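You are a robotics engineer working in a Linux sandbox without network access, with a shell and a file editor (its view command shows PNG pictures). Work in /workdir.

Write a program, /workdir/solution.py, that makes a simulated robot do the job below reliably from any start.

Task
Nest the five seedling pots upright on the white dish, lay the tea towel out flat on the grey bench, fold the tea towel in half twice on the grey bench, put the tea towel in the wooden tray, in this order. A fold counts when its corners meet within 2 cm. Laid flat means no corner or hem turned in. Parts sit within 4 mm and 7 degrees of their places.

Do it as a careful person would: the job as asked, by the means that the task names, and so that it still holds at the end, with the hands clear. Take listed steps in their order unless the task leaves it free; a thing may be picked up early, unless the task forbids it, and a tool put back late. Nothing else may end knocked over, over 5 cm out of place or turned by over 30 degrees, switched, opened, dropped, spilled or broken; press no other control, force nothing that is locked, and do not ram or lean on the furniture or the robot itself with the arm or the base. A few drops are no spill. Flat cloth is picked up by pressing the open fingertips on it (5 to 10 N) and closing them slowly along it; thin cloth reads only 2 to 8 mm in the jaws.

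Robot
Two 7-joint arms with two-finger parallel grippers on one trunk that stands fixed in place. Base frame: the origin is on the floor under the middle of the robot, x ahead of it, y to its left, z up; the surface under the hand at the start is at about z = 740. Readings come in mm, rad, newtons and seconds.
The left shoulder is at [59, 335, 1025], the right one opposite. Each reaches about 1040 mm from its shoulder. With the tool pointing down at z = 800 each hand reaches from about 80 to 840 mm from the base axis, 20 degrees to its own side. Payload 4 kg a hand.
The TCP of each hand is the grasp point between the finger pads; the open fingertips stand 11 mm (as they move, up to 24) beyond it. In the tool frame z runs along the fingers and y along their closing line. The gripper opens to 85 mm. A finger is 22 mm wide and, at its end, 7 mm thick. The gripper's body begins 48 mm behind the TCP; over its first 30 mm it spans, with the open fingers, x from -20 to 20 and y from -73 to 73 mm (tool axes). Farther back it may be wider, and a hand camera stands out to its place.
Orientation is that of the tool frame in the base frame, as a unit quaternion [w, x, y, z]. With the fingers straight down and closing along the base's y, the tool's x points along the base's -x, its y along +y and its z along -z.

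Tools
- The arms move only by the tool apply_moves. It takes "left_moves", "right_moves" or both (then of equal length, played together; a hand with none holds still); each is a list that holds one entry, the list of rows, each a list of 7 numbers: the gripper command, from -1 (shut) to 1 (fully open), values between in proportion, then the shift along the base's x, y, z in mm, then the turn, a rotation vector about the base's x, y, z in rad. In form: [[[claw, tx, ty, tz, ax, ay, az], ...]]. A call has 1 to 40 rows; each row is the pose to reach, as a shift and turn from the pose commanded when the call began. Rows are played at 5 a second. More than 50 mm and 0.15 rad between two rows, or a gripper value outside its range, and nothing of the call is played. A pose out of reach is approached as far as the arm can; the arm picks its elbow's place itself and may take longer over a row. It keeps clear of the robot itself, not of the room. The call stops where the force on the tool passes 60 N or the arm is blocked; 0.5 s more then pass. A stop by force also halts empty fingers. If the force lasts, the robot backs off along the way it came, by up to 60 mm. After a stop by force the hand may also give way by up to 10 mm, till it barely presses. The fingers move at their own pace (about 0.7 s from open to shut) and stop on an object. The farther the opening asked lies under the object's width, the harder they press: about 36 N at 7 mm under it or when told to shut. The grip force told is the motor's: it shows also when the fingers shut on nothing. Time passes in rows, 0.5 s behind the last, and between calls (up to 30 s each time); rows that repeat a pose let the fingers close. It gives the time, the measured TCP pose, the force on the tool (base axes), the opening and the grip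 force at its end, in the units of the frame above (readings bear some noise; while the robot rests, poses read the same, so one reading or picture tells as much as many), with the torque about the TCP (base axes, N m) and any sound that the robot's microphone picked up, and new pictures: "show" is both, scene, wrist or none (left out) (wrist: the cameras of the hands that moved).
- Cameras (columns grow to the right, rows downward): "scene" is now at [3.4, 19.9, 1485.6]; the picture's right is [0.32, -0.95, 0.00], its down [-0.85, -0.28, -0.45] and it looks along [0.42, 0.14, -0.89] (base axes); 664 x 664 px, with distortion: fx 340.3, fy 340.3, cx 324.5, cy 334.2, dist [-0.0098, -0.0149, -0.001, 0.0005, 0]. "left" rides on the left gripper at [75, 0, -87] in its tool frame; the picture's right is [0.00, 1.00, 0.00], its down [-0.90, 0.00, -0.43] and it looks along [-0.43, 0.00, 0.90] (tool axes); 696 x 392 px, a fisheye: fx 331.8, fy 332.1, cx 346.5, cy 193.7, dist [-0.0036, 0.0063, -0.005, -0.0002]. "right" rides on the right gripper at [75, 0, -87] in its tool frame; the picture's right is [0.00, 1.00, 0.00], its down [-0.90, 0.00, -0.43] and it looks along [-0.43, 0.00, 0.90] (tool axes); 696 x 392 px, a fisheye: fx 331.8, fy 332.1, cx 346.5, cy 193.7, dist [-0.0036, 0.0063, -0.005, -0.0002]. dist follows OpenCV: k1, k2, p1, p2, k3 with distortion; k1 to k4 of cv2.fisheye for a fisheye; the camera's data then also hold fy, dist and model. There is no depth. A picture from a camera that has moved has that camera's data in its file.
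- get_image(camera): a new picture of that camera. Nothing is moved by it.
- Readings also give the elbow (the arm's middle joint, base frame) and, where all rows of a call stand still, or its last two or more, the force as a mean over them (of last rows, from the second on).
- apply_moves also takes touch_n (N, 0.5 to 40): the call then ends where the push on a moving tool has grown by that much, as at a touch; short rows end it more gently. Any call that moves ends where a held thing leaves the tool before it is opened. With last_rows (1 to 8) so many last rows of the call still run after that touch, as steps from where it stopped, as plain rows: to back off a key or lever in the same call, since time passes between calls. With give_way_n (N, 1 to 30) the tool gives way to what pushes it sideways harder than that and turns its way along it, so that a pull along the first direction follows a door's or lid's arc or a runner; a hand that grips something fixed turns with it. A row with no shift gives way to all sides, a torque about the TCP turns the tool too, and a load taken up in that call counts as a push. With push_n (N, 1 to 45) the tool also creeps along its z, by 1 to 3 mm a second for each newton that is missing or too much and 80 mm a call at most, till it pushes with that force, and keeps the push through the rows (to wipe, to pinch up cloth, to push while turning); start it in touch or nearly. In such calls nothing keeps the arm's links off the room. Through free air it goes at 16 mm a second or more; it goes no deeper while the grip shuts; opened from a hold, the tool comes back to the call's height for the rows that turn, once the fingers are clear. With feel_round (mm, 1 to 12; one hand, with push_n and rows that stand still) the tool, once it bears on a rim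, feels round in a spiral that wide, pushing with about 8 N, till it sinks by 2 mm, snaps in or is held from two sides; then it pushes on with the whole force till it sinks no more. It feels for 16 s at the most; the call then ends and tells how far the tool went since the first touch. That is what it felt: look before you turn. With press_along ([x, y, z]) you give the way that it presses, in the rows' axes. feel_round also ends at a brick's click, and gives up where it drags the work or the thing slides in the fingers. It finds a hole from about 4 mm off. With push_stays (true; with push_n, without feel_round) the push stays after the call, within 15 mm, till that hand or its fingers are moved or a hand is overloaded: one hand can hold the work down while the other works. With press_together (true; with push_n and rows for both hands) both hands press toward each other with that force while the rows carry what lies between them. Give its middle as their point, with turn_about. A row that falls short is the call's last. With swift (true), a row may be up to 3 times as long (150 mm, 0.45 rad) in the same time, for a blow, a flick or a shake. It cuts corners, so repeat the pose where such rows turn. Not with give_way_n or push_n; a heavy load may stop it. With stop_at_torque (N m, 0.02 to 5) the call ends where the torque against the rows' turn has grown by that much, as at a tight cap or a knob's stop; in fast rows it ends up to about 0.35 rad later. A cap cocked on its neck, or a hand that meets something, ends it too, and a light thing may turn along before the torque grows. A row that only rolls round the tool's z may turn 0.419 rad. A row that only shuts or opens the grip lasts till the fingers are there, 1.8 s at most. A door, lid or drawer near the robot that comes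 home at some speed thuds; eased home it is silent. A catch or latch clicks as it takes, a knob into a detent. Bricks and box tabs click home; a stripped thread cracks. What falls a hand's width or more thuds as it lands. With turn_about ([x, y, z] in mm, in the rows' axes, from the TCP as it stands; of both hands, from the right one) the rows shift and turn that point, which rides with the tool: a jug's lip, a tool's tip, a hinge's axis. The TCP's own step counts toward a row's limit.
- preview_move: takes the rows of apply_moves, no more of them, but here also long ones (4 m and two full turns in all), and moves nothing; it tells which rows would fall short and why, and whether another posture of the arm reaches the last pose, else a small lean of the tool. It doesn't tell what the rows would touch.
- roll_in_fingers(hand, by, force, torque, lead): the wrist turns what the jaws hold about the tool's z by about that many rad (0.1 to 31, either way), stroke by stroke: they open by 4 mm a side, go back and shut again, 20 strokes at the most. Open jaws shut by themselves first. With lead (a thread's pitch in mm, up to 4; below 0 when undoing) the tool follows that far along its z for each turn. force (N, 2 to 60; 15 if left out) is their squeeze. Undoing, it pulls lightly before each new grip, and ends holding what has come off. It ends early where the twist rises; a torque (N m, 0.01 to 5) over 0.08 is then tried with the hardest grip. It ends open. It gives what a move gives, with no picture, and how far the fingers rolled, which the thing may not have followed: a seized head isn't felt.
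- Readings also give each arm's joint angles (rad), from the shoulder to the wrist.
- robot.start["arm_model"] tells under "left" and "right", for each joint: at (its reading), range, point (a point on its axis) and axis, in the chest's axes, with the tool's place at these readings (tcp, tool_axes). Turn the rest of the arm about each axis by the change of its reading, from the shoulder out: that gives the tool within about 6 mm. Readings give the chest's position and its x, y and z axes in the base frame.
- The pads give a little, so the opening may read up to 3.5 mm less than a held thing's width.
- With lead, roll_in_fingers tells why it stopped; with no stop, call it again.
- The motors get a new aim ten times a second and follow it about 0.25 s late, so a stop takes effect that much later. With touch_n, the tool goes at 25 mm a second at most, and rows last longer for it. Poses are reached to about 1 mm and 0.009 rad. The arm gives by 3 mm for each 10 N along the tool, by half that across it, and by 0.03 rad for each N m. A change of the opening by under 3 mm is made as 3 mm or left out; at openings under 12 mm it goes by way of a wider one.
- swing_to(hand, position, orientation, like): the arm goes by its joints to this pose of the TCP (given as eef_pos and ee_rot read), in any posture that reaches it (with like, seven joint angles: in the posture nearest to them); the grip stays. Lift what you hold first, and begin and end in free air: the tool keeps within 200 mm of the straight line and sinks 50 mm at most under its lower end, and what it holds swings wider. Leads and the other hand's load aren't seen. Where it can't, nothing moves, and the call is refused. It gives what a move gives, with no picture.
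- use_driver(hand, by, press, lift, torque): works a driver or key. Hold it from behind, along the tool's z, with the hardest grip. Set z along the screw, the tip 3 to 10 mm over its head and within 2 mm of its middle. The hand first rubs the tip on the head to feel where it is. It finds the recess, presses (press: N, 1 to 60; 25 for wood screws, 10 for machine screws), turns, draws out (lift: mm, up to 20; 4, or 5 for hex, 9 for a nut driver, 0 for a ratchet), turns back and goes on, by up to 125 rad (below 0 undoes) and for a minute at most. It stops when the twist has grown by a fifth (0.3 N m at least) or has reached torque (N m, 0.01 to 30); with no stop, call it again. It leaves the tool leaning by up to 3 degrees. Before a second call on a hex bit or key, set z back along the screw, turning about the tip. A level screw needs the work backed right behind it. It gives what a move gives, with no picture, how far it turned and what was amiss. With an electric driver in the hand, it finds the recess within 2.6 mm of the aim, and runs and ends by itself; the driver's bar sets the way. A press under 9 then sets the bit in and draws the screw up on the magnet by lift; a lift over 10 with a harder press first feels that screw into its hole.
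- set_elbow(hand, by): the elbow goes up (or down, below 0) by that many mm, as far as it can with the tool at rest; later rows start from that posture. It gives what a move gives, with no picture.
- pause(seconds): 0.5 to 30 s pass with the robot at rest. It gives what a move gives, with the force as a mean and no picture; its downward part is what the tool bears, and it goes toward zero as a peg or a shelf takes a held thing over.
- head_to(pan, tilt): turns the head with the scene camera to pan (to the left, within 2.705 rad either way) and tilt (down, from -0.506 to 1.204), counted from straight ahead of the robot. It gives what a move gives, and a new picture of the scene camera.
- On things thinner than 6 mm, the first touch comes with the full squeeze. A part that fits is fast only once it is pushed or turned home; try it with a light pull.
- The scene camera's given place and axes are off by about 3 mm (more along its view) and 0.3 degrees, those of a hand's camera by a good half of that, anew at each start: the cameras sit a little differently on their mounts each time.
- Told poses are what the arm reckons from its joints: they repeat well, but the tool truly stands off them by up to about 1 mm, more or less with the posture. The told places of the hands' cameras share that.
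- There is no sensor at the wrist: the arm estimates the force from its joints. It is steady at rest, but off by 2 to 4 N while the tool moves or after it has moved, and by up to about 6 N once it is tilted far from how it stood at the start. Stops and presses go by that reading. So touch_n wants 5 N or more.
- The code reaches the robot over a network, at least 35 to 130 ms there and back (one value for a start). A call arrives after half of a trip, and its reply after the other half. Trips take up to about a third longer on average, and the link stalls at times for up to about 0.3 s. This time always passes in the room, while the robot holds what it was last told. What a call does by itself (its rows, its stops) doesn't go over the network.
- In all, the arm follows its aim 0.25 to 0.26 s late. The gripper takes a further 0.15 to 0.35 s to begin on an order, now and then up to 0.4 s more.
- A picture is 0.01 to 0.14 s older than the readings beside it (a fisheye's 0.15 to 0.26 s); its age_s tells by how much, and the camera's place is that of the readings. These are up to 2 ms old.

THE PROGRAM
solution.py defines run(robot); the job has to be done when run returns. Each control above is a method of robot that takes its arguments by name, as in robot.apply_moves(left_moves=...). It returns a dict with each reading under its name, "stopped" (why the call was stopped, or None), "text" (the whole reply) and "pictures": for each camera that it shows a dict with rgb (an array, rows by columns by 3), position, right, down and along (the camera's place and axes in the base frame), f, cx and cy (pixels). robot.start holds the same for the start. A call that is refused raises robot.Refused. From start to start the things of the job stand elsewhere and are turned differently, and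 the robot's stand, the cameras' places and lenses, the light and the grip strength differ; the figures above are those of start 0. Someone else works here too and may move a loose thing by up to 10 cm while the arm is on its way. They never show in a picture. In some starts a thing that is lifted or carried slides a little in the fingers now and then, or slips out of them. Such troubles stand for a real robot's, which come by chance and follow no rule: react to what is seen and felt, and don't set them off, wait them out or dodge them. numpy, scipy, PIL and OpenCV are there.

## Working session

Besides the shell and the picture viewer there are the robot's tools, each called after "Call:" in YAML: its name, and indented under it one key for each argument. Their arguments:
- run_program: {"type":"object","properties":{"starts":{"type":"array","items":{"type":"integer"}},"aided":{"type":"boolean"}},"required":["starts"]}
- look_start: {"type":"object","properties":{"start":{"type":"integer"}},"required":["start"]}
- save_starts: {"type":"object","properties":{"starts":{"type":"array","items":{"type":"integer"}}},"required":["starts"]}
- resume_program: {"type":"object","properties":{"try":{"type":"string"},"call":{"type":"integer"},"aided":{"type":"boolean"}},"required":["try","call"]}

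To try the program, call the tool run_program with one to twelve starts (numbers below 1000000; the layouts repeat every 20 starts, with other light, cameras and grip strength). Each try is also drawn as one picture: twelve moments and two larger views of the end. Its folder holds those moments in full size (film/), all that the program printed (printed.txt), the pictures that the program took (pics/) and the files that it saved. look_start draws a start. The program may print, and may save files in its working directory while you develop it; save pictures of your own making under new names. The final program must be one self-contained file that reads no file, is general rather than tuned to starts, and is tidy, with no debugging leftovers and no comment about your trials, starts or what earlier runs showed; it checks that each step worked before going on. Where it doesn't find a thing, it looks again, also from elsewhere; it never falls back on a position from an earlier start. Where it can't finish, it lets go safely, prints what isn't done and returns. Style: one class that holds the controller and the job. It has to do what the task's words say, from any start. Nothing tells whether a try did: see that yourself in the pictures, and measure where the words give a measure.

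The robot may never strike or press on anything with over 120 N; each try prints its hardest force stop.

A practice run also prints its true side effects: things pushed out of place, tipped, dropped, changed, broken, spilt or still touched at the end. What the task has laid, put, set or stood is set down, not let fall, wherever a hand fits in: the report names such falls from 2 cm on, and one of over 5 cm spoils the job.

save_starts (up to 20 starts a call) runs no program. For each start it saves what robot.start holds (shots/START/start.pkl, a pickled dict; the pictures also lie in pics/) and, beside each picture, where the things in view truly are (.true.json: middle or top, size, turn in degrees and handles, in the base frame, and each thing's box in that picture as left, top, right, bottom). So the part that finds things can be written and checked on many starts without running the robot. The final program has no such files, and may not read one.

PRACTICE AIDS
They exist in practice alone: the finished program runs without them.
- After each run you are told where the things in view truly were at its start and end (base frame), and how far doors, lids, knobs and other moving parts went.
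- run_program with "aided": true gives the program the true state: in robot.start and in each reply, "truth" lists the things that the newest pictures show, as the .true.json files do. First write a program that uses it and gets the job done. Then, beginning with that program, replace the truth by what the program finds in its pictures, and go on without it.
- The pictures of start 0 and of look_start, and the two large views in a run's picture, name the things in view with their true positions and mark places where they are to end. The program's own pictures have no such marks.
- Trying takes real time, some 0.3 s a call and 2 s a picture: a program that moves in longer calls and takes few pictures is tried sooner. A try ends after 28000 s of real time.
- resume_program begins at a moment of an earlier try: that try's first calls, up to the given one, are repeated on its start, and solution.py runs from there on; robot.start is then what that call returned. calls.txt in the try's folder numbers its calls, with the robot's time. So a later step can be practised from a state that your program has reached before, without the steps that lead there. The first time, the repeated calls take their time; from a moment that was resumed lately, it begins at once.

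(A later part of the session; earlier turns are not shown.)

```bash
cd /workdir; wc -l dev/main.py; awk 'length>120 {print NR": "$0}' dev/main.py; cat dev/dry.py
```

```text
1308 dev/main.py
215:             drawn = silhouette(pic, *(tilt(-slant * heading(p[2] / 30)).apply(part) + [p[0], p[1], z] for part in parts))
577:             self.swing(hand, [float(np.angle(heading(joints[0] - joints[2] + twist))), abs(joints[1]), twist, *joints[3:]])
641:             fits = [self.rim(pic, "red", pot, top, POT_RADIUS, 2.2) for pot in find_pots(pic, top) if abs(pot - self.dish) < 110]
717:         self.travel({"left": [self.rise("left", clear), self.over("left", pot, clear, yaw, 74), pose(z=rim + 35)]}, hold=1)
785:         spot = max(self.dish + np.array([110 + 120j, 190 + 60j]), key=lambda spot: abs(spot - np.array(others)).min(initial=90))
788:         carried, tipped = (self.over("left", spot, clear, turned, lean=lean + more * heading(turned))[3] for more in (0, tip))
793:         self.travel({"left": [grip(self.place("left"), self.height("left"), turned, tipped, -60), pose(z=clear)]}, step=25)
931:                 dip = [self.over(holder, FOOT, top - 15, -turn * SIDE[holder]) for turn in (above, 1.2) if above != 1.2 and top < 1450]
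1042:         self.move({hand: [self.reaching(hand, middle + 1j * SIDE[hand] * half, self.height(hand), 0, 0)] for hand in HANDS},
1049:         self.travel({hand: [self.rise(hand, 890), self.over(hand, at, z, INWARD[hand], 85)] for hand, at in places.items()}, hold=1)
1063:         starts = {hand: at + axis * (HEM[white] - hem + 18 + 62j * SIDE[hand]) for hand, (at, axis, white, _) in corners.items()}
1077:         hems = [{hand: find_corner(pic, middle + way * 220, way * SIDE[hand], np.angle(-way) + np.arange(-7, 8) * 0.06, 100)
1100:         self.pinch({hand: (middle + 1j * SIDE[hand] * half * axis, INWARD[hand] + np.angle(axis), 1j * axis * shy * (hand == "left"))
1117:         self.travel({hand: [self.rise(hand, 900), self.over(hand, crease + 150 + 205j * SIDE[hand], 915, INWARD[hand], 85)]
1140:         return [self.reaching(hand, middle + SIDE[hand] * half * axis, z, np.angle(axis), axis * leans[hand]) for hand in HANDS]
1146:         self.travel({hand: [self.rise(hand, 900), self.reaching(hand, at, 900, np.angle(axis), -0.1 * SIDE[hand] * axis, gap)]
1164:         lift = [self.in_line(middle + 1j * y, half, z, axis, lean) for y, z, lean in ((0, 790, 0), (10, 860, 0.45), (20, 915, 0.8))]
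1204:         self.press(self.enter_line({hand: at + axis * (half * SIDE[hand] - 0.5j * gap) for hand in HANDS}, axis, gap, 0.07), gap, push, 2)
1206:         self.move({hand: [pose(self.place(hand) + 0.5j * axis * (gap - now), gap=now) for now in gaps] for hand in HANDS}, hold=3, push_n=push)
1209:         self.carry_pairs([self.in_line(centre + 1j * along * y, half, z, along, lean) for y, z, lean in way], step=10, hold=2)
1210:         self.move({hand: [pose(self.place(hand) - 0.5j * along * gap, gap=gap) for gap in (14, 24, 34, 44, 54)] for hand in HANDS}, hold=3)
1272:                                       self.over(holder, 480 + y, 950, yaw), self.over(holder, 400 + y, 785, yaw)]}, step=30)
"""Kinematic dry run with stubbed vision: catches Python errors, reach problems and arm clashes."""
import sys,json,pickle,inspect; sys.path.insert(0,'dev')
import numpy as np, main, geo
from main import *
def seg(a,b,c,d):
    t=np.linspace(0,1,12)[:,None]; return np.linalg.norm((a+t*(b-a))[:,None]-(c+t*(d-c))[None],axis=2).min()
class Fake:
    class Refused(Exception): pass
    def __init__(s,S):
        s.start=S; s.q={h:np.array(S[h+'_joint angles']) for h in HANDS}; s.gap={h:85 for h in HANDS}; s.t=0; s.said={}
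        s.cmd={h:geo.fk(h,s.q[h])[:2] for h in HANDS}; s.start=dict(S,**s.read())
    def read(s):
        o={'stopped':None,'time_s':s.t}
        for h in HANDS:
            P,R=s.cmd[h]; x,y,z,w=Rotation.from_matrix(R).as_quat()
            o.update({h+'_eef_pos':P,h+'_ee_rot':[w,x,y,z],h+'_finger_gap':max(3,s.gap[h]),h+'_contact_force':[0,0,12],h+'_joint angles':list(s.q[h]),h+'_finger_force':0})
        return o
    def say(s,kind,v):
        f=[x for x in inspect.stack() if x.function not in ('say','apply_moves','play','move','go','travel','carry','carry_pairs','press','pinch','bear_down','slide','shut','arc','stroke')][0]
        k=(f.function,f.lineno,kind); s.said[k]=max(s.said.get(k,-1e9),round(v,2))
    def apply_moves(s,left_moves=None,right_moves=None,**k):
        mv={h:m[0] for h,m in zip(HANDS,(left_moves,right_moves)) if m}
        base=dict(s.cmd); n=len(list(mv.values())[0]); assert n<=40
        for h,m in mv.items():
            m=np.array([[0]*7]+m); assert np.linalg.norm(np.diff(m[:,1:4],axis=0),axis=1).max()<=50
            r=Rotation.from_rotvec(m[:,4:]); assert (r[1:]*r[:-1].inv()).magnitude().max()<=0.15
        for i in range(n):
            for h,m in mv.items():
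                p=base[h][0]+m[i][1:4]; r=Rotation.from_rotvec(m[i][4:])*Rotation.from_matrix(base[h][1])
                q=s.q[h].copy(); q[2]*=0.9
                s.q[h],e,er=geo.ik(h,p,r,q,40); s.cmd[h]=p,r.as_matrix(); s.gap[h]=(m[i][0]+1)*42.5
                if e>2 or er>0.02: s.say(h+' short',e+100*er)
            C={}
            for h in HANDS:
                P,R,pts,_=geo.fk(h,s.q[h])
                C[h]=[(pts[1],pts[3],50),(pts[3],pts[5],47),(pts[5],P-R[:,2]*100,47),(P-R[:,2]*100,P+R[:,2]*15,22),(P-R[:,2]*110+R[:,0]*30,P-R[:,2]*100+R[:,0]*80,28),(P-R[:,2]*150,P-R[:,2]*150-R[:,0]*55,28)]
            N=['upper','fore','wrist','fingers','camera','back']
            d,i1,i2=min((seg(a,b,c,e)-r1-r2,i1,i2) for i1,(a,b,r1) in enumerate(C['left']) for i2,(c,e,r2) in enumerate(C['right']))
            if d<20: s.say(f'clash {N[i1]}/{N[i2]}',-d)
            for h in HANDS:
                d=min(seg(a,b,np.array([3,10,740.]),np.array([3,20,1520.]))-r-50 for a,b,r in C[h])
                if d<0: s.say('trunk',-d)
                if s.stack is not None:
                    d=min(seg(a,b,s.stack-[0,0,100],s.stack)-r-29 for a,b,r in C[h])
                    if d<30: s.say('stack',-d)
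        s.t+=n*.2+.5
        return s.read()
    stack=None
    def head_to(s,**k): return s.read()
    def swing_to(s,hand,like,**k):
        P,R=s.cmd[hand]; s.q[hand]=geo.ik(hand,P,Rotation.from_matrix(R),like)[0]; s.say('swing '+hand,1); return s.read()
    def pause(s,**k): return s.read()
    def get_image(s,camera): return s.start
DX,DY=0,0
import os
POTTEST=(lambda d:[200+480j,260+300j,330+620j,d-40,d+40,d-75,d+80j,d-80j,640+600j]) if os.environ.get('POT') else None
def go(n):
    S=pickle.load(open(f'shots/{n}/start.pkl','rb'))
    T=json.load(open(f'shots/{n}/pics/000_left.true.json'))['things']+json.load(open(f'shots/{n}/pics/000_scene.true.json'))['things']
    pots=list({complex(*t['centre'][:2]) for t in T if t['name']=='seedling pot'}); dish=[complex(*t['centre'][:2]) for t in T if t['name']=='white dish'][0]
    main.find_pots=lambda pic,z:list(pots); main.find_dish=lambda *a:(dish,1); main.fit_rim=lambda pic,l,g,z,*a:(g,z,1)
    def fs(pic,plane,count,width,window,guess,reach,angles):
        ax=heading(np.mean(angles)); return guess-ax*complex(window[0]+window[1],window[2]+window[3])/2,ax,1
    main.find_stripes=fs; main.hanging_outline=lambda *a:np.array([900.]); main.lowest_tip=lambda *a:np.array([540+DX,DY,950.])
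    def fc(pic,guess,side,bearings,reach,span=60,least=0):
        ax=heading(np.mean(bearings)); return Corner(guess-ax*(26+35j*side),ax,bool(ax.real>0),True)
    main.stripe_reach=lambda *a:np.array([1.,1.]); main.find_corner=fc; main.find_edge=lambda *a:181.
    tr=[t for t in T if t['name']=='wooden tray'][0]; ax=heading(np.radians(tr['yaw'])); ax=ax if abs(ax.real)>.7 else 1j*ax
    main.find_tray=lambda p:(complex(*tr['centre'][:2]),ax*np.sign(ax.real),315,235)
    main.find_quarter=lambda pic,m,ax,w,z:Quarter(Corner(m+ax*(122+83j),-ax,w,True),m-83j*ax,ax,166,3+13j)
    R=Fake(S)
    ns=dict(vars(main),log=lambda *a:0,rnd=str,traceback=__import__('traceback'),find_quarter=main.find_quarter)
    exec('class X(Job):\n    pass\n'+(open('dev/'+EXTRA).read() if EXTRA else ''),ns)
    class D(ns['X']):
        layout=n; own=np.array([[500,40,741],[500,45,741],[500,380,741],[500,385,741.]]); truth=[dict(name='tea towel',corners=[[280,50,741],[520,50,741],[280,230,741],[520,230,741]])]
        DRY=True
        def let_go(s):
            import traceback; traceback.print_exc(); raise SystemExit
        def survey_half(s,m,w):
            y=m.imag; s.own=np.array([[620,y-172,741],[615,y-177,741],[615,y+167,741],[620,y+172,741.]])
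            return ns['X'].survey_half(s,m,w)
        def take_lowest(s,h): Job.take_lowest(s,h); return 570
        def has_pot(s): return True
        def locate_stack(s,pic): s.seat=s.dish
        def nest_pots(s):
            Job.nest_pots(s)
            R.stack=np.array([dish.real,dish.imag,850])
            if POTTEST and not s.folded:
                for collar in POTTEST(dish):
                    for mouth in (None,*np.arange(6)*np.pi/3):
                        s.nested=3; R.stack=np.array([dish.real,dish.imag,s.stack_top(3)-29]); R.said={}
                        s.overview(collar)
                        try:
                            plan=s.plan_righting(collar,mouth); s.right_pot(collar,mouth,np.array([dish])); r=''
                        except Trouble as t: r=str(t); plan=(0,0j,0)
                        bad={k:v for k,v in R.said.items() if v>0}
                        print(np.round(collar),mouth and round(mouth,1),'yaw %.1f lean %.2f tip %.1f'%(plan[0],(plan[1]/heading(plan[0])).real,plan[2]),r,bad or '','TWISTED' if s.twisted('left') else '')
                        s.park('left')
                raise SystemExit
    D(R).work()
    print(n,'time',round(R.t)); 
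    for k,v in R.said.items(): print('   ',k,v)
EXTRA=sys.argv[1] if not sys.argv[1].isdigit() else ''
for n in sys.argv[1+bool(EXTRA):]: go(int(n))
```

```bash
cd /workdir; sed -n 1,480p dev/main.py
```

```text
"""Nest the seedling pots on the dish, lay the tea towel flat, fold it twice and put it in the tray.

Places and directions in a plane are complex numbers, x + iy in the base frame. A hand's pose is the
place and height of its shut fingertips, the bearing of its camera, its lean and its opening.
"""
import re
import time
from collections import namedtuple
from contextlib import suppress

import cv2
import numpy as np
from scipy import ndimage, optimize
from scipy.spatial.transform import Rotation

HANDS = ("left", "right")
OTHER = {"left": "right", "right": "left"}
SIDE = {"left": 1, "right": -1}
INWARD = {"left": -np.pi / 2, "right": np.pi / 2}
SHOULDER = {"left": 59 + 335j, "right": 59 - 335j}
SHOULDER_Z = 1025.0
TIP = 24.0
WRIST = 334.0
REST = [-0.55, 0.4, 0.0, 1.5, 0.0, 1.3, 1.7]
BENCH = 740.0
FOOT = 540 + 0j

POT_RADIUS, POT_HEIGHT, POT_COLLAR, POT_PITCH, POTS = 29.0, 56.0, 17.0, 18.0, 5
POT_PARTS = (((8.5, 29.0), (-8.5, 29.0)), ((-8.5, 24.5), (-47.5, 17.0)))
LYING_TILT, LYING_COLLAR = 1.26, 30.0
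DISH_RADIUS, DISH_HEIGHT, DISH_FLOOR = 37.0, 12.0, 4.0
LENGTH, WIDTH = 492.0, 340.0
FOLDED_LENGTH, FOLDED_WIDTH = 244.0, 166.0
TRAY_INSIDE = 223.0
PERIOD, BAND = 49.2, 13.0
PEAK = 2.18
TAIL = 20.0
SWAY = (0.17, 0.34, 0.17, 0, -0.24, 0, 0.12, 0, -0.05, 0)
HEM = {False: BAND / 2, True: PERIOD - BAND / 2}
PATIENCE = 13200.0

Corner = namedtuple("Corner", "at axis white out")
Quarter = namedtuple("Quarter", "corner crease axis width fringe spread")


class Trouble(Exception):
    """A step did not work."""


def pose(at=np.nan, z=np.nan, yaw=np.nan, lean=np.nan, gap=np.nan):
    """A way point; what is left out stays as it is."""
    return np.array([at, z, yaw, lean, gap], complex)


def heading(angle):
    return np.exp(1j * angle)


def unit(vector):
    return vector / max(abs(vector), 1e-9)


def tilt(lean):
    return Rotation.from_rotvec([lean.imag, -lean.real, 0])


def tool_frame(way):
    """The TCP and the rotation of a pose."""
    turn = tilt(way[3]) * Rotation.from_euler("xz", [np.pi, way[2].real])
    return np.array([way[0].real, way[0].imag, way[1].real]) - turn.apply([0, 0, TIP]), turn


def grip(at, z, yaw, lean, beyond):
    """The pose whose fingertips reach so far beyond a point."""
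    return pose(at + beyond * np.sin(abs(lean)) * unit(lean), z - beyond * np.cos(abs(lean)), yaw, lean)


def level(z):
    """The map from places to points of a level plane."""
    return lambda at: np.stack([at.real, at.imag, np.full(np.shape(at), float(z))], -1)


def upright(foot, along):
    """The map from (length + i height) to points of an upright plane."""
    return lambda at: np.stack([foot.real + along.real * at.real, foot.imag + along.imag * at.real, at.imag], -1)


def grid(u0, u1, v0, v1, step):
    return np.arange(u0, u1 + 0.01, step)[:, None] + 1j * np.arange(v0, v1 + 0.01, step)


def project(pic, points):
    rel = points - pic["position"]
    x, y, z = rel @ pic["right"], rel @ pic["down"], rel @ pic["along"]
    k = pic["dist"]
    if pic["model"] == "fisheye":
        r = np.hypot(x, y) + 1e-9
        t = np.arctan2(r, z)
        scale = t * np.polyval([k[3], k[2], k[1], k[0], 1], t * t) / r
        u, v = x * scale, y * scale
    else:
        a, b = x / np.maximum(z, 1e-3), y / np.maximum(z, 1e-3)
        r2 = np.minimum(a * a + b * b, 2.5)
        scale = np.polyval([k[4], k[1], k[0], 1], r2)
        u = a * scale + 2 * k[2] * a * b + k[3] * (r2 + 2 * a * a)
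        v = b * scale + k[2] * (r2 + 2 * b * b) + 2 * k[3] * a * b
    return np.clip(pic["f"] * u + pic["cx"], -9, 9999), np.clip(pic["fy"] * v + pic["cy"], -9, 9999)


def sample(pic, layer, points):
    """A layer of the picture at a 2-D array of points; NaN where they are out of view."""
    u, v = project(pic, points)
    return cv2.remap(pic[layer], u.astype(np.float32), v.astype(np.float32), cv2.INTER_LINEAR, borderValue=np.nan)


def with_layers(pic):
    """Adds colour layers that are measured against the bench, so light and colour cast drop out."""
    pic = dict(pic, colour=cv2.GaussianBlur(np.asarray(pic["rgb"], np.float32), (0, 0), 0.6) + 4)
    seen = sample(pic, "colour", level(BENCH)(grid(220, 900, -400, 750, 12))).reshape(-1, 3)
    seen = seen[np.all(seen > 0, axis=1)]
    if len(seen) < 50:
        seen = pic["colour"].reshape(-1, 3)
    white = np.median(seen[seen.min(1) >= np.median(seen.min(1))], 0)
    red, green, blue = np.moveaxis(pic["colour"] / white, 2, 0).astype(np.float32)
    dark = np.maximum(red, blue) < 0.22
    pic["light"] = np.log((red + green + blue) / 3)
    pic["red"] = np.log(red / green)
    pic["yellow"] = np.log(green / blue)
    pic["blue"] = np.where(dark, np.nan, np.clip((1 - red / blue) / 0.55, 0, 1)).astype(np.float32)
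    return pic


def descend(cost, start, step):
    simplex = start + np.vstack([np.zeros(len(start)), step * np.eye(len(start))])
    return optimize.minimize(cost, start, method="Nelder-Mead", options=dict(initial_simplex=simplex, xatol=0.2))


def camera_place(pic):
    return complex(*pic["position"][:2])


def fit_rim(pic, layer, guess, z, radius, spread):
    """Fits a circle to where a layer falls off, on the side away from the camera.

    Gives its centre, the height at which it has the known radius, and the share of it that fits.
    """
    centre, size = guess, radius
    for reach in (8, 4):
        rays = unit(centre - camera_place(pic)) * heading(np.linspace(-spread, spread, 60))
        steps = size + np.arange(-reach, reach, 0.25)
        values = sample(pic, layer, level(z)(centre + rays[:, None] * steps))
        if layer == "red":
            values = np.minimum(values, 0.55)
        fall = -ndimage.gaussian_filter1d(np.nan_to_num(values, nan=9), 3, axis=1, order=1)
        edge = centre + rays * steps[fall.argmax(1)]
        fit = optimize.least_squares(lambda p: abs(edge - p[0] - 1j * p[1]) - p[2],
                                     [centre.real, centre.imag, size], loss="cauchy", f_scale=0.5)
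        centre, size = complex(*fit.x[:2]), fit.x[2]
    scale = radius / size
    good = (abs(fit.fun) < 1.0) & (fall.max(1) > 0.003)
    return (camera_place(pic) + (centre - camera_place(pic)) * scale,
            pic["position"][2] + (z - pic["position"][2]) * scale, good.mean())


def ring(inner, outer, step):
    half = step * np.ceil(outer / step)
    r = abs(grid(-half, half, -half, half, step))
    mask = ((r >= inner) & (r <= outer)).astype(np.float32)
    return mask / mask.sum()


def find_pots(pic, z):
    """Places of the pot rims that show at a height."""
    cells = grid(130, 900, -450, 900, 2.0)
    clay = (sample(pic, "red", level(z)(cells)) > 0.45).astype(np.float32)
    inside = cv2.filter2D(clay, -1, ring(0, POT_RADIUS - 2, 2.0))
    score = inside - 0.6 * cv2.filter2D(clay, -1, ring(POT_RADIUS + 1, POT_RADIUS + 7, 2.0))
    pots = []
    while score.max() > 0.55:
        pots.append(cells.flat[score.argmax()])
        score[abs(cells - pots[-1]) < 1.8 * POT_RADIUS] = 0
    return pots


def silhouette(pic, *solids):
    """The pixels covered by convex solids, each given by its points."""
    drawn = np.zeros(pic["red"].shape, np.uint8)
    for points in solids:
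        cv2.fillConvexPoly(drawn, cv2.convexHull(np.c_[project(pic, points)].round().astype(np.int32)), 1)
    return drawn


def cone(at, ends):
    """Points on the two circles, given by height and radius, that bound an upright cone."""
    return np.vstack([level(z)(at + radius * heading(np.arange(20) * np.pi / 10)) for z, radius in ends])


def fit_fallen_pot(pic, around, stack):
    """Fits the outline of a pot that lies on its side or stands on its rim; the stack may hide a part of it.

    Gives the middle of its collar and the bearing of its mouth, which is None if it points down.
    """
    hidden = silhouette(pic, *stack) > 0
    clay = (pic["red"] > 0.25) & ~hidden
    cells = around + grid(-70, 70, -70, 70, 2.0)
    seen = np.nan_to_num(sample(dict(pic, clay=clay.astype(np.float32)), "clay", level(BENCH + 25)(cells)))
    share = cv2.filter2D(seen, -1, ring(0, POT_RADIUS - 4, 2.0), borderType=cv2.BORDER_CONSTANT)
    if share.max() < 0.4:
        raise Trouble("the pot has moved")
    guess = cells.flat[(share - abs(cells - around) / 200).argmax()]
    parts = [cone(0j, part) for part in POT_PARTS]

    def fit(at, mouth, slant, z):
        def misfit(p):
            drawn = silhouette(pic, *(tilt(-slant * heading(p[2] / 30)).apply(part) + [p[0], p[1], z] for part in parts))
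            halo, inside = cv2.dilate(drawn, np.ones((7, 7), np.uint8)) > drawn, drawn > 0
            covered = (clay[inside].sum() + 0.8 * hidden[inside].sum()) / max(inside.sum(), 1)
            return 0.4 * clay[halo].sum() / max(halo.sum(), 1) - covered
        return descend(misfit, np.array([at.real, at.imag, 30 * mouth]), 8)

    lying = min((fit(guess + 12 * heading(mouth), mouth, LYING_TILT, BENCH + LYING_COLLAR)
                 for mouth in np.arange(8) * np.pi / 4), key=lambda result: result.fun)
    inverted = fit(guess, 0, np.pi, BENCH + POT_COLLAR / 2)
    best = min(lying, inverted, key=lambda result: result.fun)
    if best.fun > -0.83:
        raise Trouble("a pot does not show clearly")
    return complex(*best.x[:2]), best.x[2] / 30 if best is lying else None


def find_edge(pic, around):
    """How far ahead the bench begins."""
    cells = around.imag * 1j + grid(130, 260, -150, 150, 1.0)
    light = np.nan_to_num(sample(pic, "light", level(BENCH)(cells)))
    return np.median(cells.real[ndimage.gaussian_filter1d(light, 2, axis=0, order=1).argmax(0), 0])


def find_tray(pic):
    """The tray's middle, its long axis, its length and its width, or None."""
    cells = grid(190, 900, -550, 750, 2.0)
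    red, yellow = (sample(pic, layer, level(BENCH + 28)(cells)) for layer in ("red", "yellow"))
    wood = ndimage.binary_opening((red > 0.17) & (red < 0.5) & (yellow > 0.3) & (yellow < 1.0), np.ones((4, 4)))
    labels, _ = ndimage.label(wood)
    for k in np.argsort(-np.bincount(labels.ravel())[1:])[:3]:
        spots = cells[labels == k + 1]
        centre, size, angle = cv2.minAreaRect(np.c_[spots.real, spots.imag].astype(np.float32))
        if 200 < min(size) < 275 and 280 < max(size) < 350:
            axis = heading(np.radians(angle)) * (1 if size[0] > size[1] else 1j)
            return complex(*centre), axis * np.sign(axis.real), max(size), min(size)
    return None


def find_dish(pic, around, reach):
    """The best match for a colourless disc that is lighter than its surround all the way round."""
    cells = around + grid(-reach - 45, reach + 45, -reach - 45, reach + 45, 1.5)
    points = level(BENCH + DISH_HEIGHT)(cells)
    light = sample(pic, "light", points)
    plain = (abs(sample(pic, "red", points)) < 0.15) & (light > -0.8)
    light = cv2.GaussianBlur(np.where(plain, light, np.nan), (0, 0), 0.8)
    steps = []
    for ray in heading(np.arange(24) * np.pi / 12):
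        inner, outer = (ray * r / 1.5 for r in (DISH_RADIUS - 3, DISH_RADIUS + 3))
        steps.append(np.roll(light, (-round(inner.real), -round(inner.imag)), (0, 1))
                     - np.roll(light, (-round(outer.real), -round(outer.imag)), (0, 1)))
    score = np.clip(np.nan_to_num(steps), -0.1, 0.06).mean(0) / 0.06
    score[cv2.filter2D(plain.astype(np.float32), -1, ring(0, DISH_RADIUS - 4, 1.5)) < 0.9] = 0
    score[abs(cells - around) > reach] = 0
    return cells.flat[score.argmax()], score.max()


def stripe_depth(at, count, width):
    """How far inside the stripes a place is; the first stripe runs from 0 to i * width."""
    nearest = np.clip(np.round(at.real / PERIOD), 0, count - 1) * PERIOD
    return np.minimum(BAND / 2 - abs(at.real - nearest), abs(width) / 2 - abs(at.imag - width / 2))


def find_stripes(pic, plane, count, width, window, guess, reach, angles):
    """Fits the part of the stripe pattern inside a window.

    Gives the end of the first stripe, the direction across the stripes, and how well they fit (0 to 1).
    """
    step = 3.0
    cells = grid(*window, step)
    middle = cells.mean()
    pattern = np.clip(stripe_depth(cells, count, width) / 2, -1, 1).astype(np.float32)
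    reach = step * round(reach / step)
    wide = grid(window[0] - reach, window[1] + reach, window[2] - reach, window[3] + reach, step)
    best = (-np.inf,)
    for angle in angles:
        blue = np.nan_to_num(sample(pic, "blue", plane(guess + heading(angle) * (wide - middle))))
        _, score, _, (j, i) = cv2.minMaxLoc(cv2.matchTemplate(blue, pattern, cv2.TM_CCORR))
        if score > best[0]:
            best = score, guess + heading(angle) * (wide[i, j] - cells[0, 0]), angle
    cells = grid(*window, 1.5)
    depth = stripe_depth(cells, count, width)
    pattern = np.clip(depth / 2, -1, 1)
    arm = abs(cells[0, 0] - middle)

    def seen(p):
        return np.nan_to_num(sample(pic, "blue", plane(complex(p[0], p[1]) + heading(p[2] / arm) * (cells - middle))))

    fit = descend(lambda p: -(seen(p) * pattern).mean(), np.array([best[1].real, best[1].imag, best[2] * arm]), 3)
    blue = seen(fit.x) > 0.5
    quality = blue[depth > 2.5].mean() - blue[depth < -3].sum() / (depth > 0).sum()
    axis = heading(fit.x[2] / arm)
    return complex(*fit.x[:2]) - axis * middle, axis, quality


def sharp_rise(profile):
    """The highest rise near the middle of a profile, over and above the slope beside it."""
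    smooth = ndimage.uniform_filter1d(profile, 4)
    rise = smooth[6:] - smooth[:-6]
    return (rise[6:-6] - np.maximum(np.minimum(rise[:-12], rise[12:]), 0)).max()


def white_corner(pic, tip, axis, side):
    """Whether both edges of a white corner show at a place, and whether they run on right to its tip.

    They are compared with the long edge between the first two stripes.
    """
    cells = grid(-14, 80, -14, 66, 1.0)
    points = level(BENCH + 2)(tip + axis * (cells.real + 1j * side * cells.imag))
    light, red, yellow = (sample(pic, layer, points) for layer in ("light", "red", "yellow"))
    if not (light[16:43] > np.median(light[39:43]) - 0.45).all() or yellow[16:43].max() > 0.4:
        return False, False
    cloth = light + 2 * red + yellow
    least = np.fmax(0.01, np.array([0.3, 0.2]) * sharp_rise(cloth[69:94, :29].mean(0)))
    edges = sharp_rise(cloth[18:43, :29].mean(0)), sharp_rise(cloth[:29, 22:].mean(1))
    ends = sharp_rise(cloth[16:29, :29].mean(0)), sharp_rise(cloth[:29, 16:29].mean(1))
    return all(edges > least) or min(ends) > 0.012 and sum(ends) > 0.05, sum(ends) > min(sum(edges) / 2, 0.04)


def find_corner(pic, guess, side, bearings, reach, span=60, least=0.6):
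    """A corner of the towel: its place, its long edge's direction, whether its hem is white and its tip lies out."""
    window = (-51, span, *sorted((-30 * side, 70 * side)))
    end, axis, quality = find_stripes(pic, level(BENCH + 2), 2, side * WIDTH, window, guess, reach, bearings)
    if quality < least:
        raise Trouble("a corner of the towel does not show")
    white, out = map(bool, white_corner(pic, end - axis * HEM[True], axis, side))
    if not white:
        tip = level(BENCH + 2)(end + axis * grid(-3, 3, *sorted((2 * side, 11 * side)), 1.0))
        out = bool(sample(pic, "blue", tip).mean() > 0.18)
    return Corner(end - axis * HEM[white], axis, white, out)


def side_by_side(left, right, distance):
    """Whether two places lie across the bench from each other, about as far apart as they do on the flat towel."""
    return -70 < abs(left - right) - distance < 25 and abs(np.angle((left - right) / 1j)) < 0.5


def lies_flat(far, near):
    """Whether all four tips lie out, as far apart as the towel is wide and long, with one white hem and one blue."""
    return (all(corner.out for hem in (far, near) for corner in hem.values())
            and all(abs(abs(hem["left"].at - hem["right"].at) - WIDTH) < 14 for hem in (far, near))
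            and all(abs(abs(far[hand].at - near[hand].at) - LENGTH) < 12 for hand in HANDS)
            and far["left"].white == far["right"].white != near["left"].white == near["right"].white)


def stripe_reach(pic, z, start, out):
    """How far the stripes of any layer reach beyond a line, at the near and at the far end of the folded towel."""
    cells = grid(-10, FOLDED_LENGTH + 10, -45, 45, 1.0)
    blue = sample(pic, "blue", level(z)(start + cells.real + out * cells.imag)) > 0.5
    reach = np.where(ndimage.binary_opening(blue, np.ones((5, 1))), cells.imag + 0.5, -45).max(1)
    return np.array([reach[:80].max(), reach[-115:].max()])


def lower_corners(blue, cells, white):
    """Where the stripes beside and beyond the top layer's corner, which is at 0, put the other layers' corners."""
    along, across = cells.real[:, 0], cells.imag[0]
    tall, wide = (ndimage.binary_opening(blue, np.ones(shape)) for shape in ((5, 1), (1, 4)))
    beside = (across < -2) & tall[along < 70].any(0) | (across < -25) & tall[along < 130].any(0)
    beyond = (along < -1.5) & wide[:, across < 60].any(1)
    first = along[tall[:, beside].argmax(0)] - 2.5
    lag = np.where(first < 28, first, 0) if white else np.where(first < 16, first, first - PERIOD + BAND)
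    return np.r_[0, lag + 1j * (across[beside] - 0.5), along[beyond] + 1j * across[wide[beyond].argmax(1)]]


def find_quarter(pic, middle, axis, white, z):
    """Measures the twice folded towel by the stripes of its top layer and of the layers that show beside it.

    Gives its top corner, the middle and the direction of its crease, the top layer's width at that corner,
    how far the other layers stick out beside that corner, and how far apart the corners show.
    """
    guess = middle + axis * (FOLDED_LENGTH / 2 - HEM[white] - 97.5)
    end, back, quality = find_stripes(pic, level(z), 5, FOLDED_WIDTH, (-30, 225, -20, FOLDED_WIDTH + 20), guess, 21,
                                      np.angle(-axis) + np.arange(-4, 5) * 0.05)
    end -= back * HEM[white]
    cells = grid(-35, FOLDED_LENGTH, -50, 200, 1.0)
    blue = sample(pic, "blue", level(z)(end + back * cells)) > 0.5
    along, across, bands = cells.real[:, 0], cells.imag[0], HEM[white] + PERIOD * np.arange(4)
    stripes = [blue[abs(along - band) <= 4].mean(0) > 0.4 for band in bands]
    if quality < 0.7 or min(stripe.sum() for stripe in stripes) < 100:
        raise Trouble("the towel's top layer is out of shape")
    edge = across[~stripes[0] & (across < 30)].max(initial=-50) + 0.5
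    folds = np.array([across[stripe].max() + 0.5 for stripe in stripes])
    slope, fold = np.polyfit(bands, folds, 1)
    bulges = ndimage.binary_opening(blue, np.ones((5, 1)))[along < bands[1] + 12][:, across > max(folds[:2]) + 3].any()
    turned = white and blue[(along > 5) & (along < 25)][:, (across > edge + 2) & (across < 50)].sum() >= 30
    corners = lower_corners(blue, cells - 1j * edge, white)
    crease = end + back * (FOLDED_LENGTH / 2 + 1j * (fold + 2.5 + slope * FOLDED_LENGTH / 2))
    return Quarter(Corner(end + 1j * back * edge, back, white, not (turned or bulges)), crease,
                   -back * heading(np.clip(slope, -0.1, 0.1)), folds[0] - edge, -corners.imag.min(),
                   abs(corners[:, None] - corners).max())


def corners_meet(quarter):
    """Whether the lower layers end close to the top corner: none sticks out far, and none can hide far under it."""
    return quarter.corner.out and quarter.fringe <= 15 and quarter.spread <= 18 and quarter.width <= WIDTH / 2 + 3.5


def overhang(pic, corner, z):
    """How far the cloth in the tray reaches beyond the top layer's closed end, as it does if layers have slid."""
    cells = grid(-30, 32, 5, 50, 1.0)
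    wood = sample(pic, "red", level(z)(corner.at + corner.axis * (FOLDED_LENGTH + cells))) > 0.14
    return np.percentile(cells.real[wood.argmax(0), 0], 80)


def hanging_outline(before, after, plane, cells):
    """For each column of an upright plane, how far down the cloth has come between two pictures."""
    points = plane(cells)
    old, new = (np.sqrt(np.exp(sample(pic, "light", points))) * 2 for pic in (before, after))
    plain = [(sample(pic, "red", points) < 0.2) & (sample(pic, "yellow", points) < 0.35) for pic in (before, after)]
    blue = sample(after, "blue", points) > 0.5
    change = new - old * np.nanmedian(new / old)
    sharp, busy = (np.nan_to_num(ndimage.gaussian_gradient_magnitude(layer, 1.2)) for layer in (change, old))
    sharp = (sharp > max(0.008, 3.5 * np.median(sharp)) + 0.2 * busy) & ndimage.binary_erosion(plain[1], iterations=4)
    cloth = ndimage.binary_opening(sharp | plain[1] & (abs(change) > 0.2) | blue, np.ones((2, 2)))
    labels, _ = ndimage.label(ndimage.binary_dilation(cloth, iterations=2))
    joined = np.bincount(labels.ravel(), (blue | cloth & (cells.imag > cells.imag.max() - 45)).ravel()) > 30
    return np.where(joined[labels] & cloth, cells.imag + 3, np.inf).min(1)


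def lowest_tip(outlines, heights, eye, plane, cells):
    """The lowest tip of a cloth that was seen at three heights, or None; a nearer tip seems to sink faster."""
    across, last = cells.real[:, 0], outlines[-1]
    tips = []
    for k in np.flatnonzero((last == ndimage.minimum_filter1d(last, 31)) & (last < last.min() + 40)):
        column = across[(abs(across - across[k]) < 15) & (last < last[k] + 3)].mean()
        seen = np.array([outline[abs(across - column) < 9].min() for outline in outlines])
        if np.isfinite(seen).all() and abs(seen[0] + seen[2] - 2 * seen[1]) < 7:
            depth = (heights[0] - heights[2]) / max(seen[0] - seen[2], 1)
            if 0.45 < depth < 1.6:
                tips.append(eye + depth * (plane(np.array(column + 1j * seen[2])) - eye))
    return min(tips, key=lambda tip: tip[2], default=None)


class Job:
    def __init__(self, robot):
        self.robot = robot
        self.now = robot.start
        self.yaw = {hand: np.pi for hand in HANDS}
        self.gap = {hand: 85.0 for hand in HANDS}
        self.dish = self.seat = self.edge = self.tray = None
        self.nested = 0
        self.skew = 0
        self.folded = False
        self.deadline = time.time() + PATIENCE

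    # Moving and looking

    def state(self, hand):
        w, x, y, z = self.now[hand + "_ee_rot"]
        turn = Rotation.from_quat([x, y, z, w])
        axis = turn.apply([0, 0, 1])
        tip = np.array(self.now[hand + "_eef_pos"]) + TIP * axis
        lean = unit(complex(*axis[:2])) * np.arccos(np.clip(-axis[2], -1, 1))
        side = complex(*(tilt(lean).inv() * turn).apply([1, 0, 0])[:2])
        self.yaw[hand] += np.angle(side / heading(self.yaw[hand]))
        return pose(complex(*tip[:2]), tip[2], self.yaw[hand], lean, self.gap[hand])

    def place(self, hand):
        return self.state(hand)[0]

    def height(self, hand):
        return self.state(hand)[1].real

    def opening(self, hand):
        return self.now[hand + "_finger_gap"]

    def move(self, ways, step=44.0, hold=0, **options):
        """Takes the hands together through their way points; False where the robot stopped early."""
```

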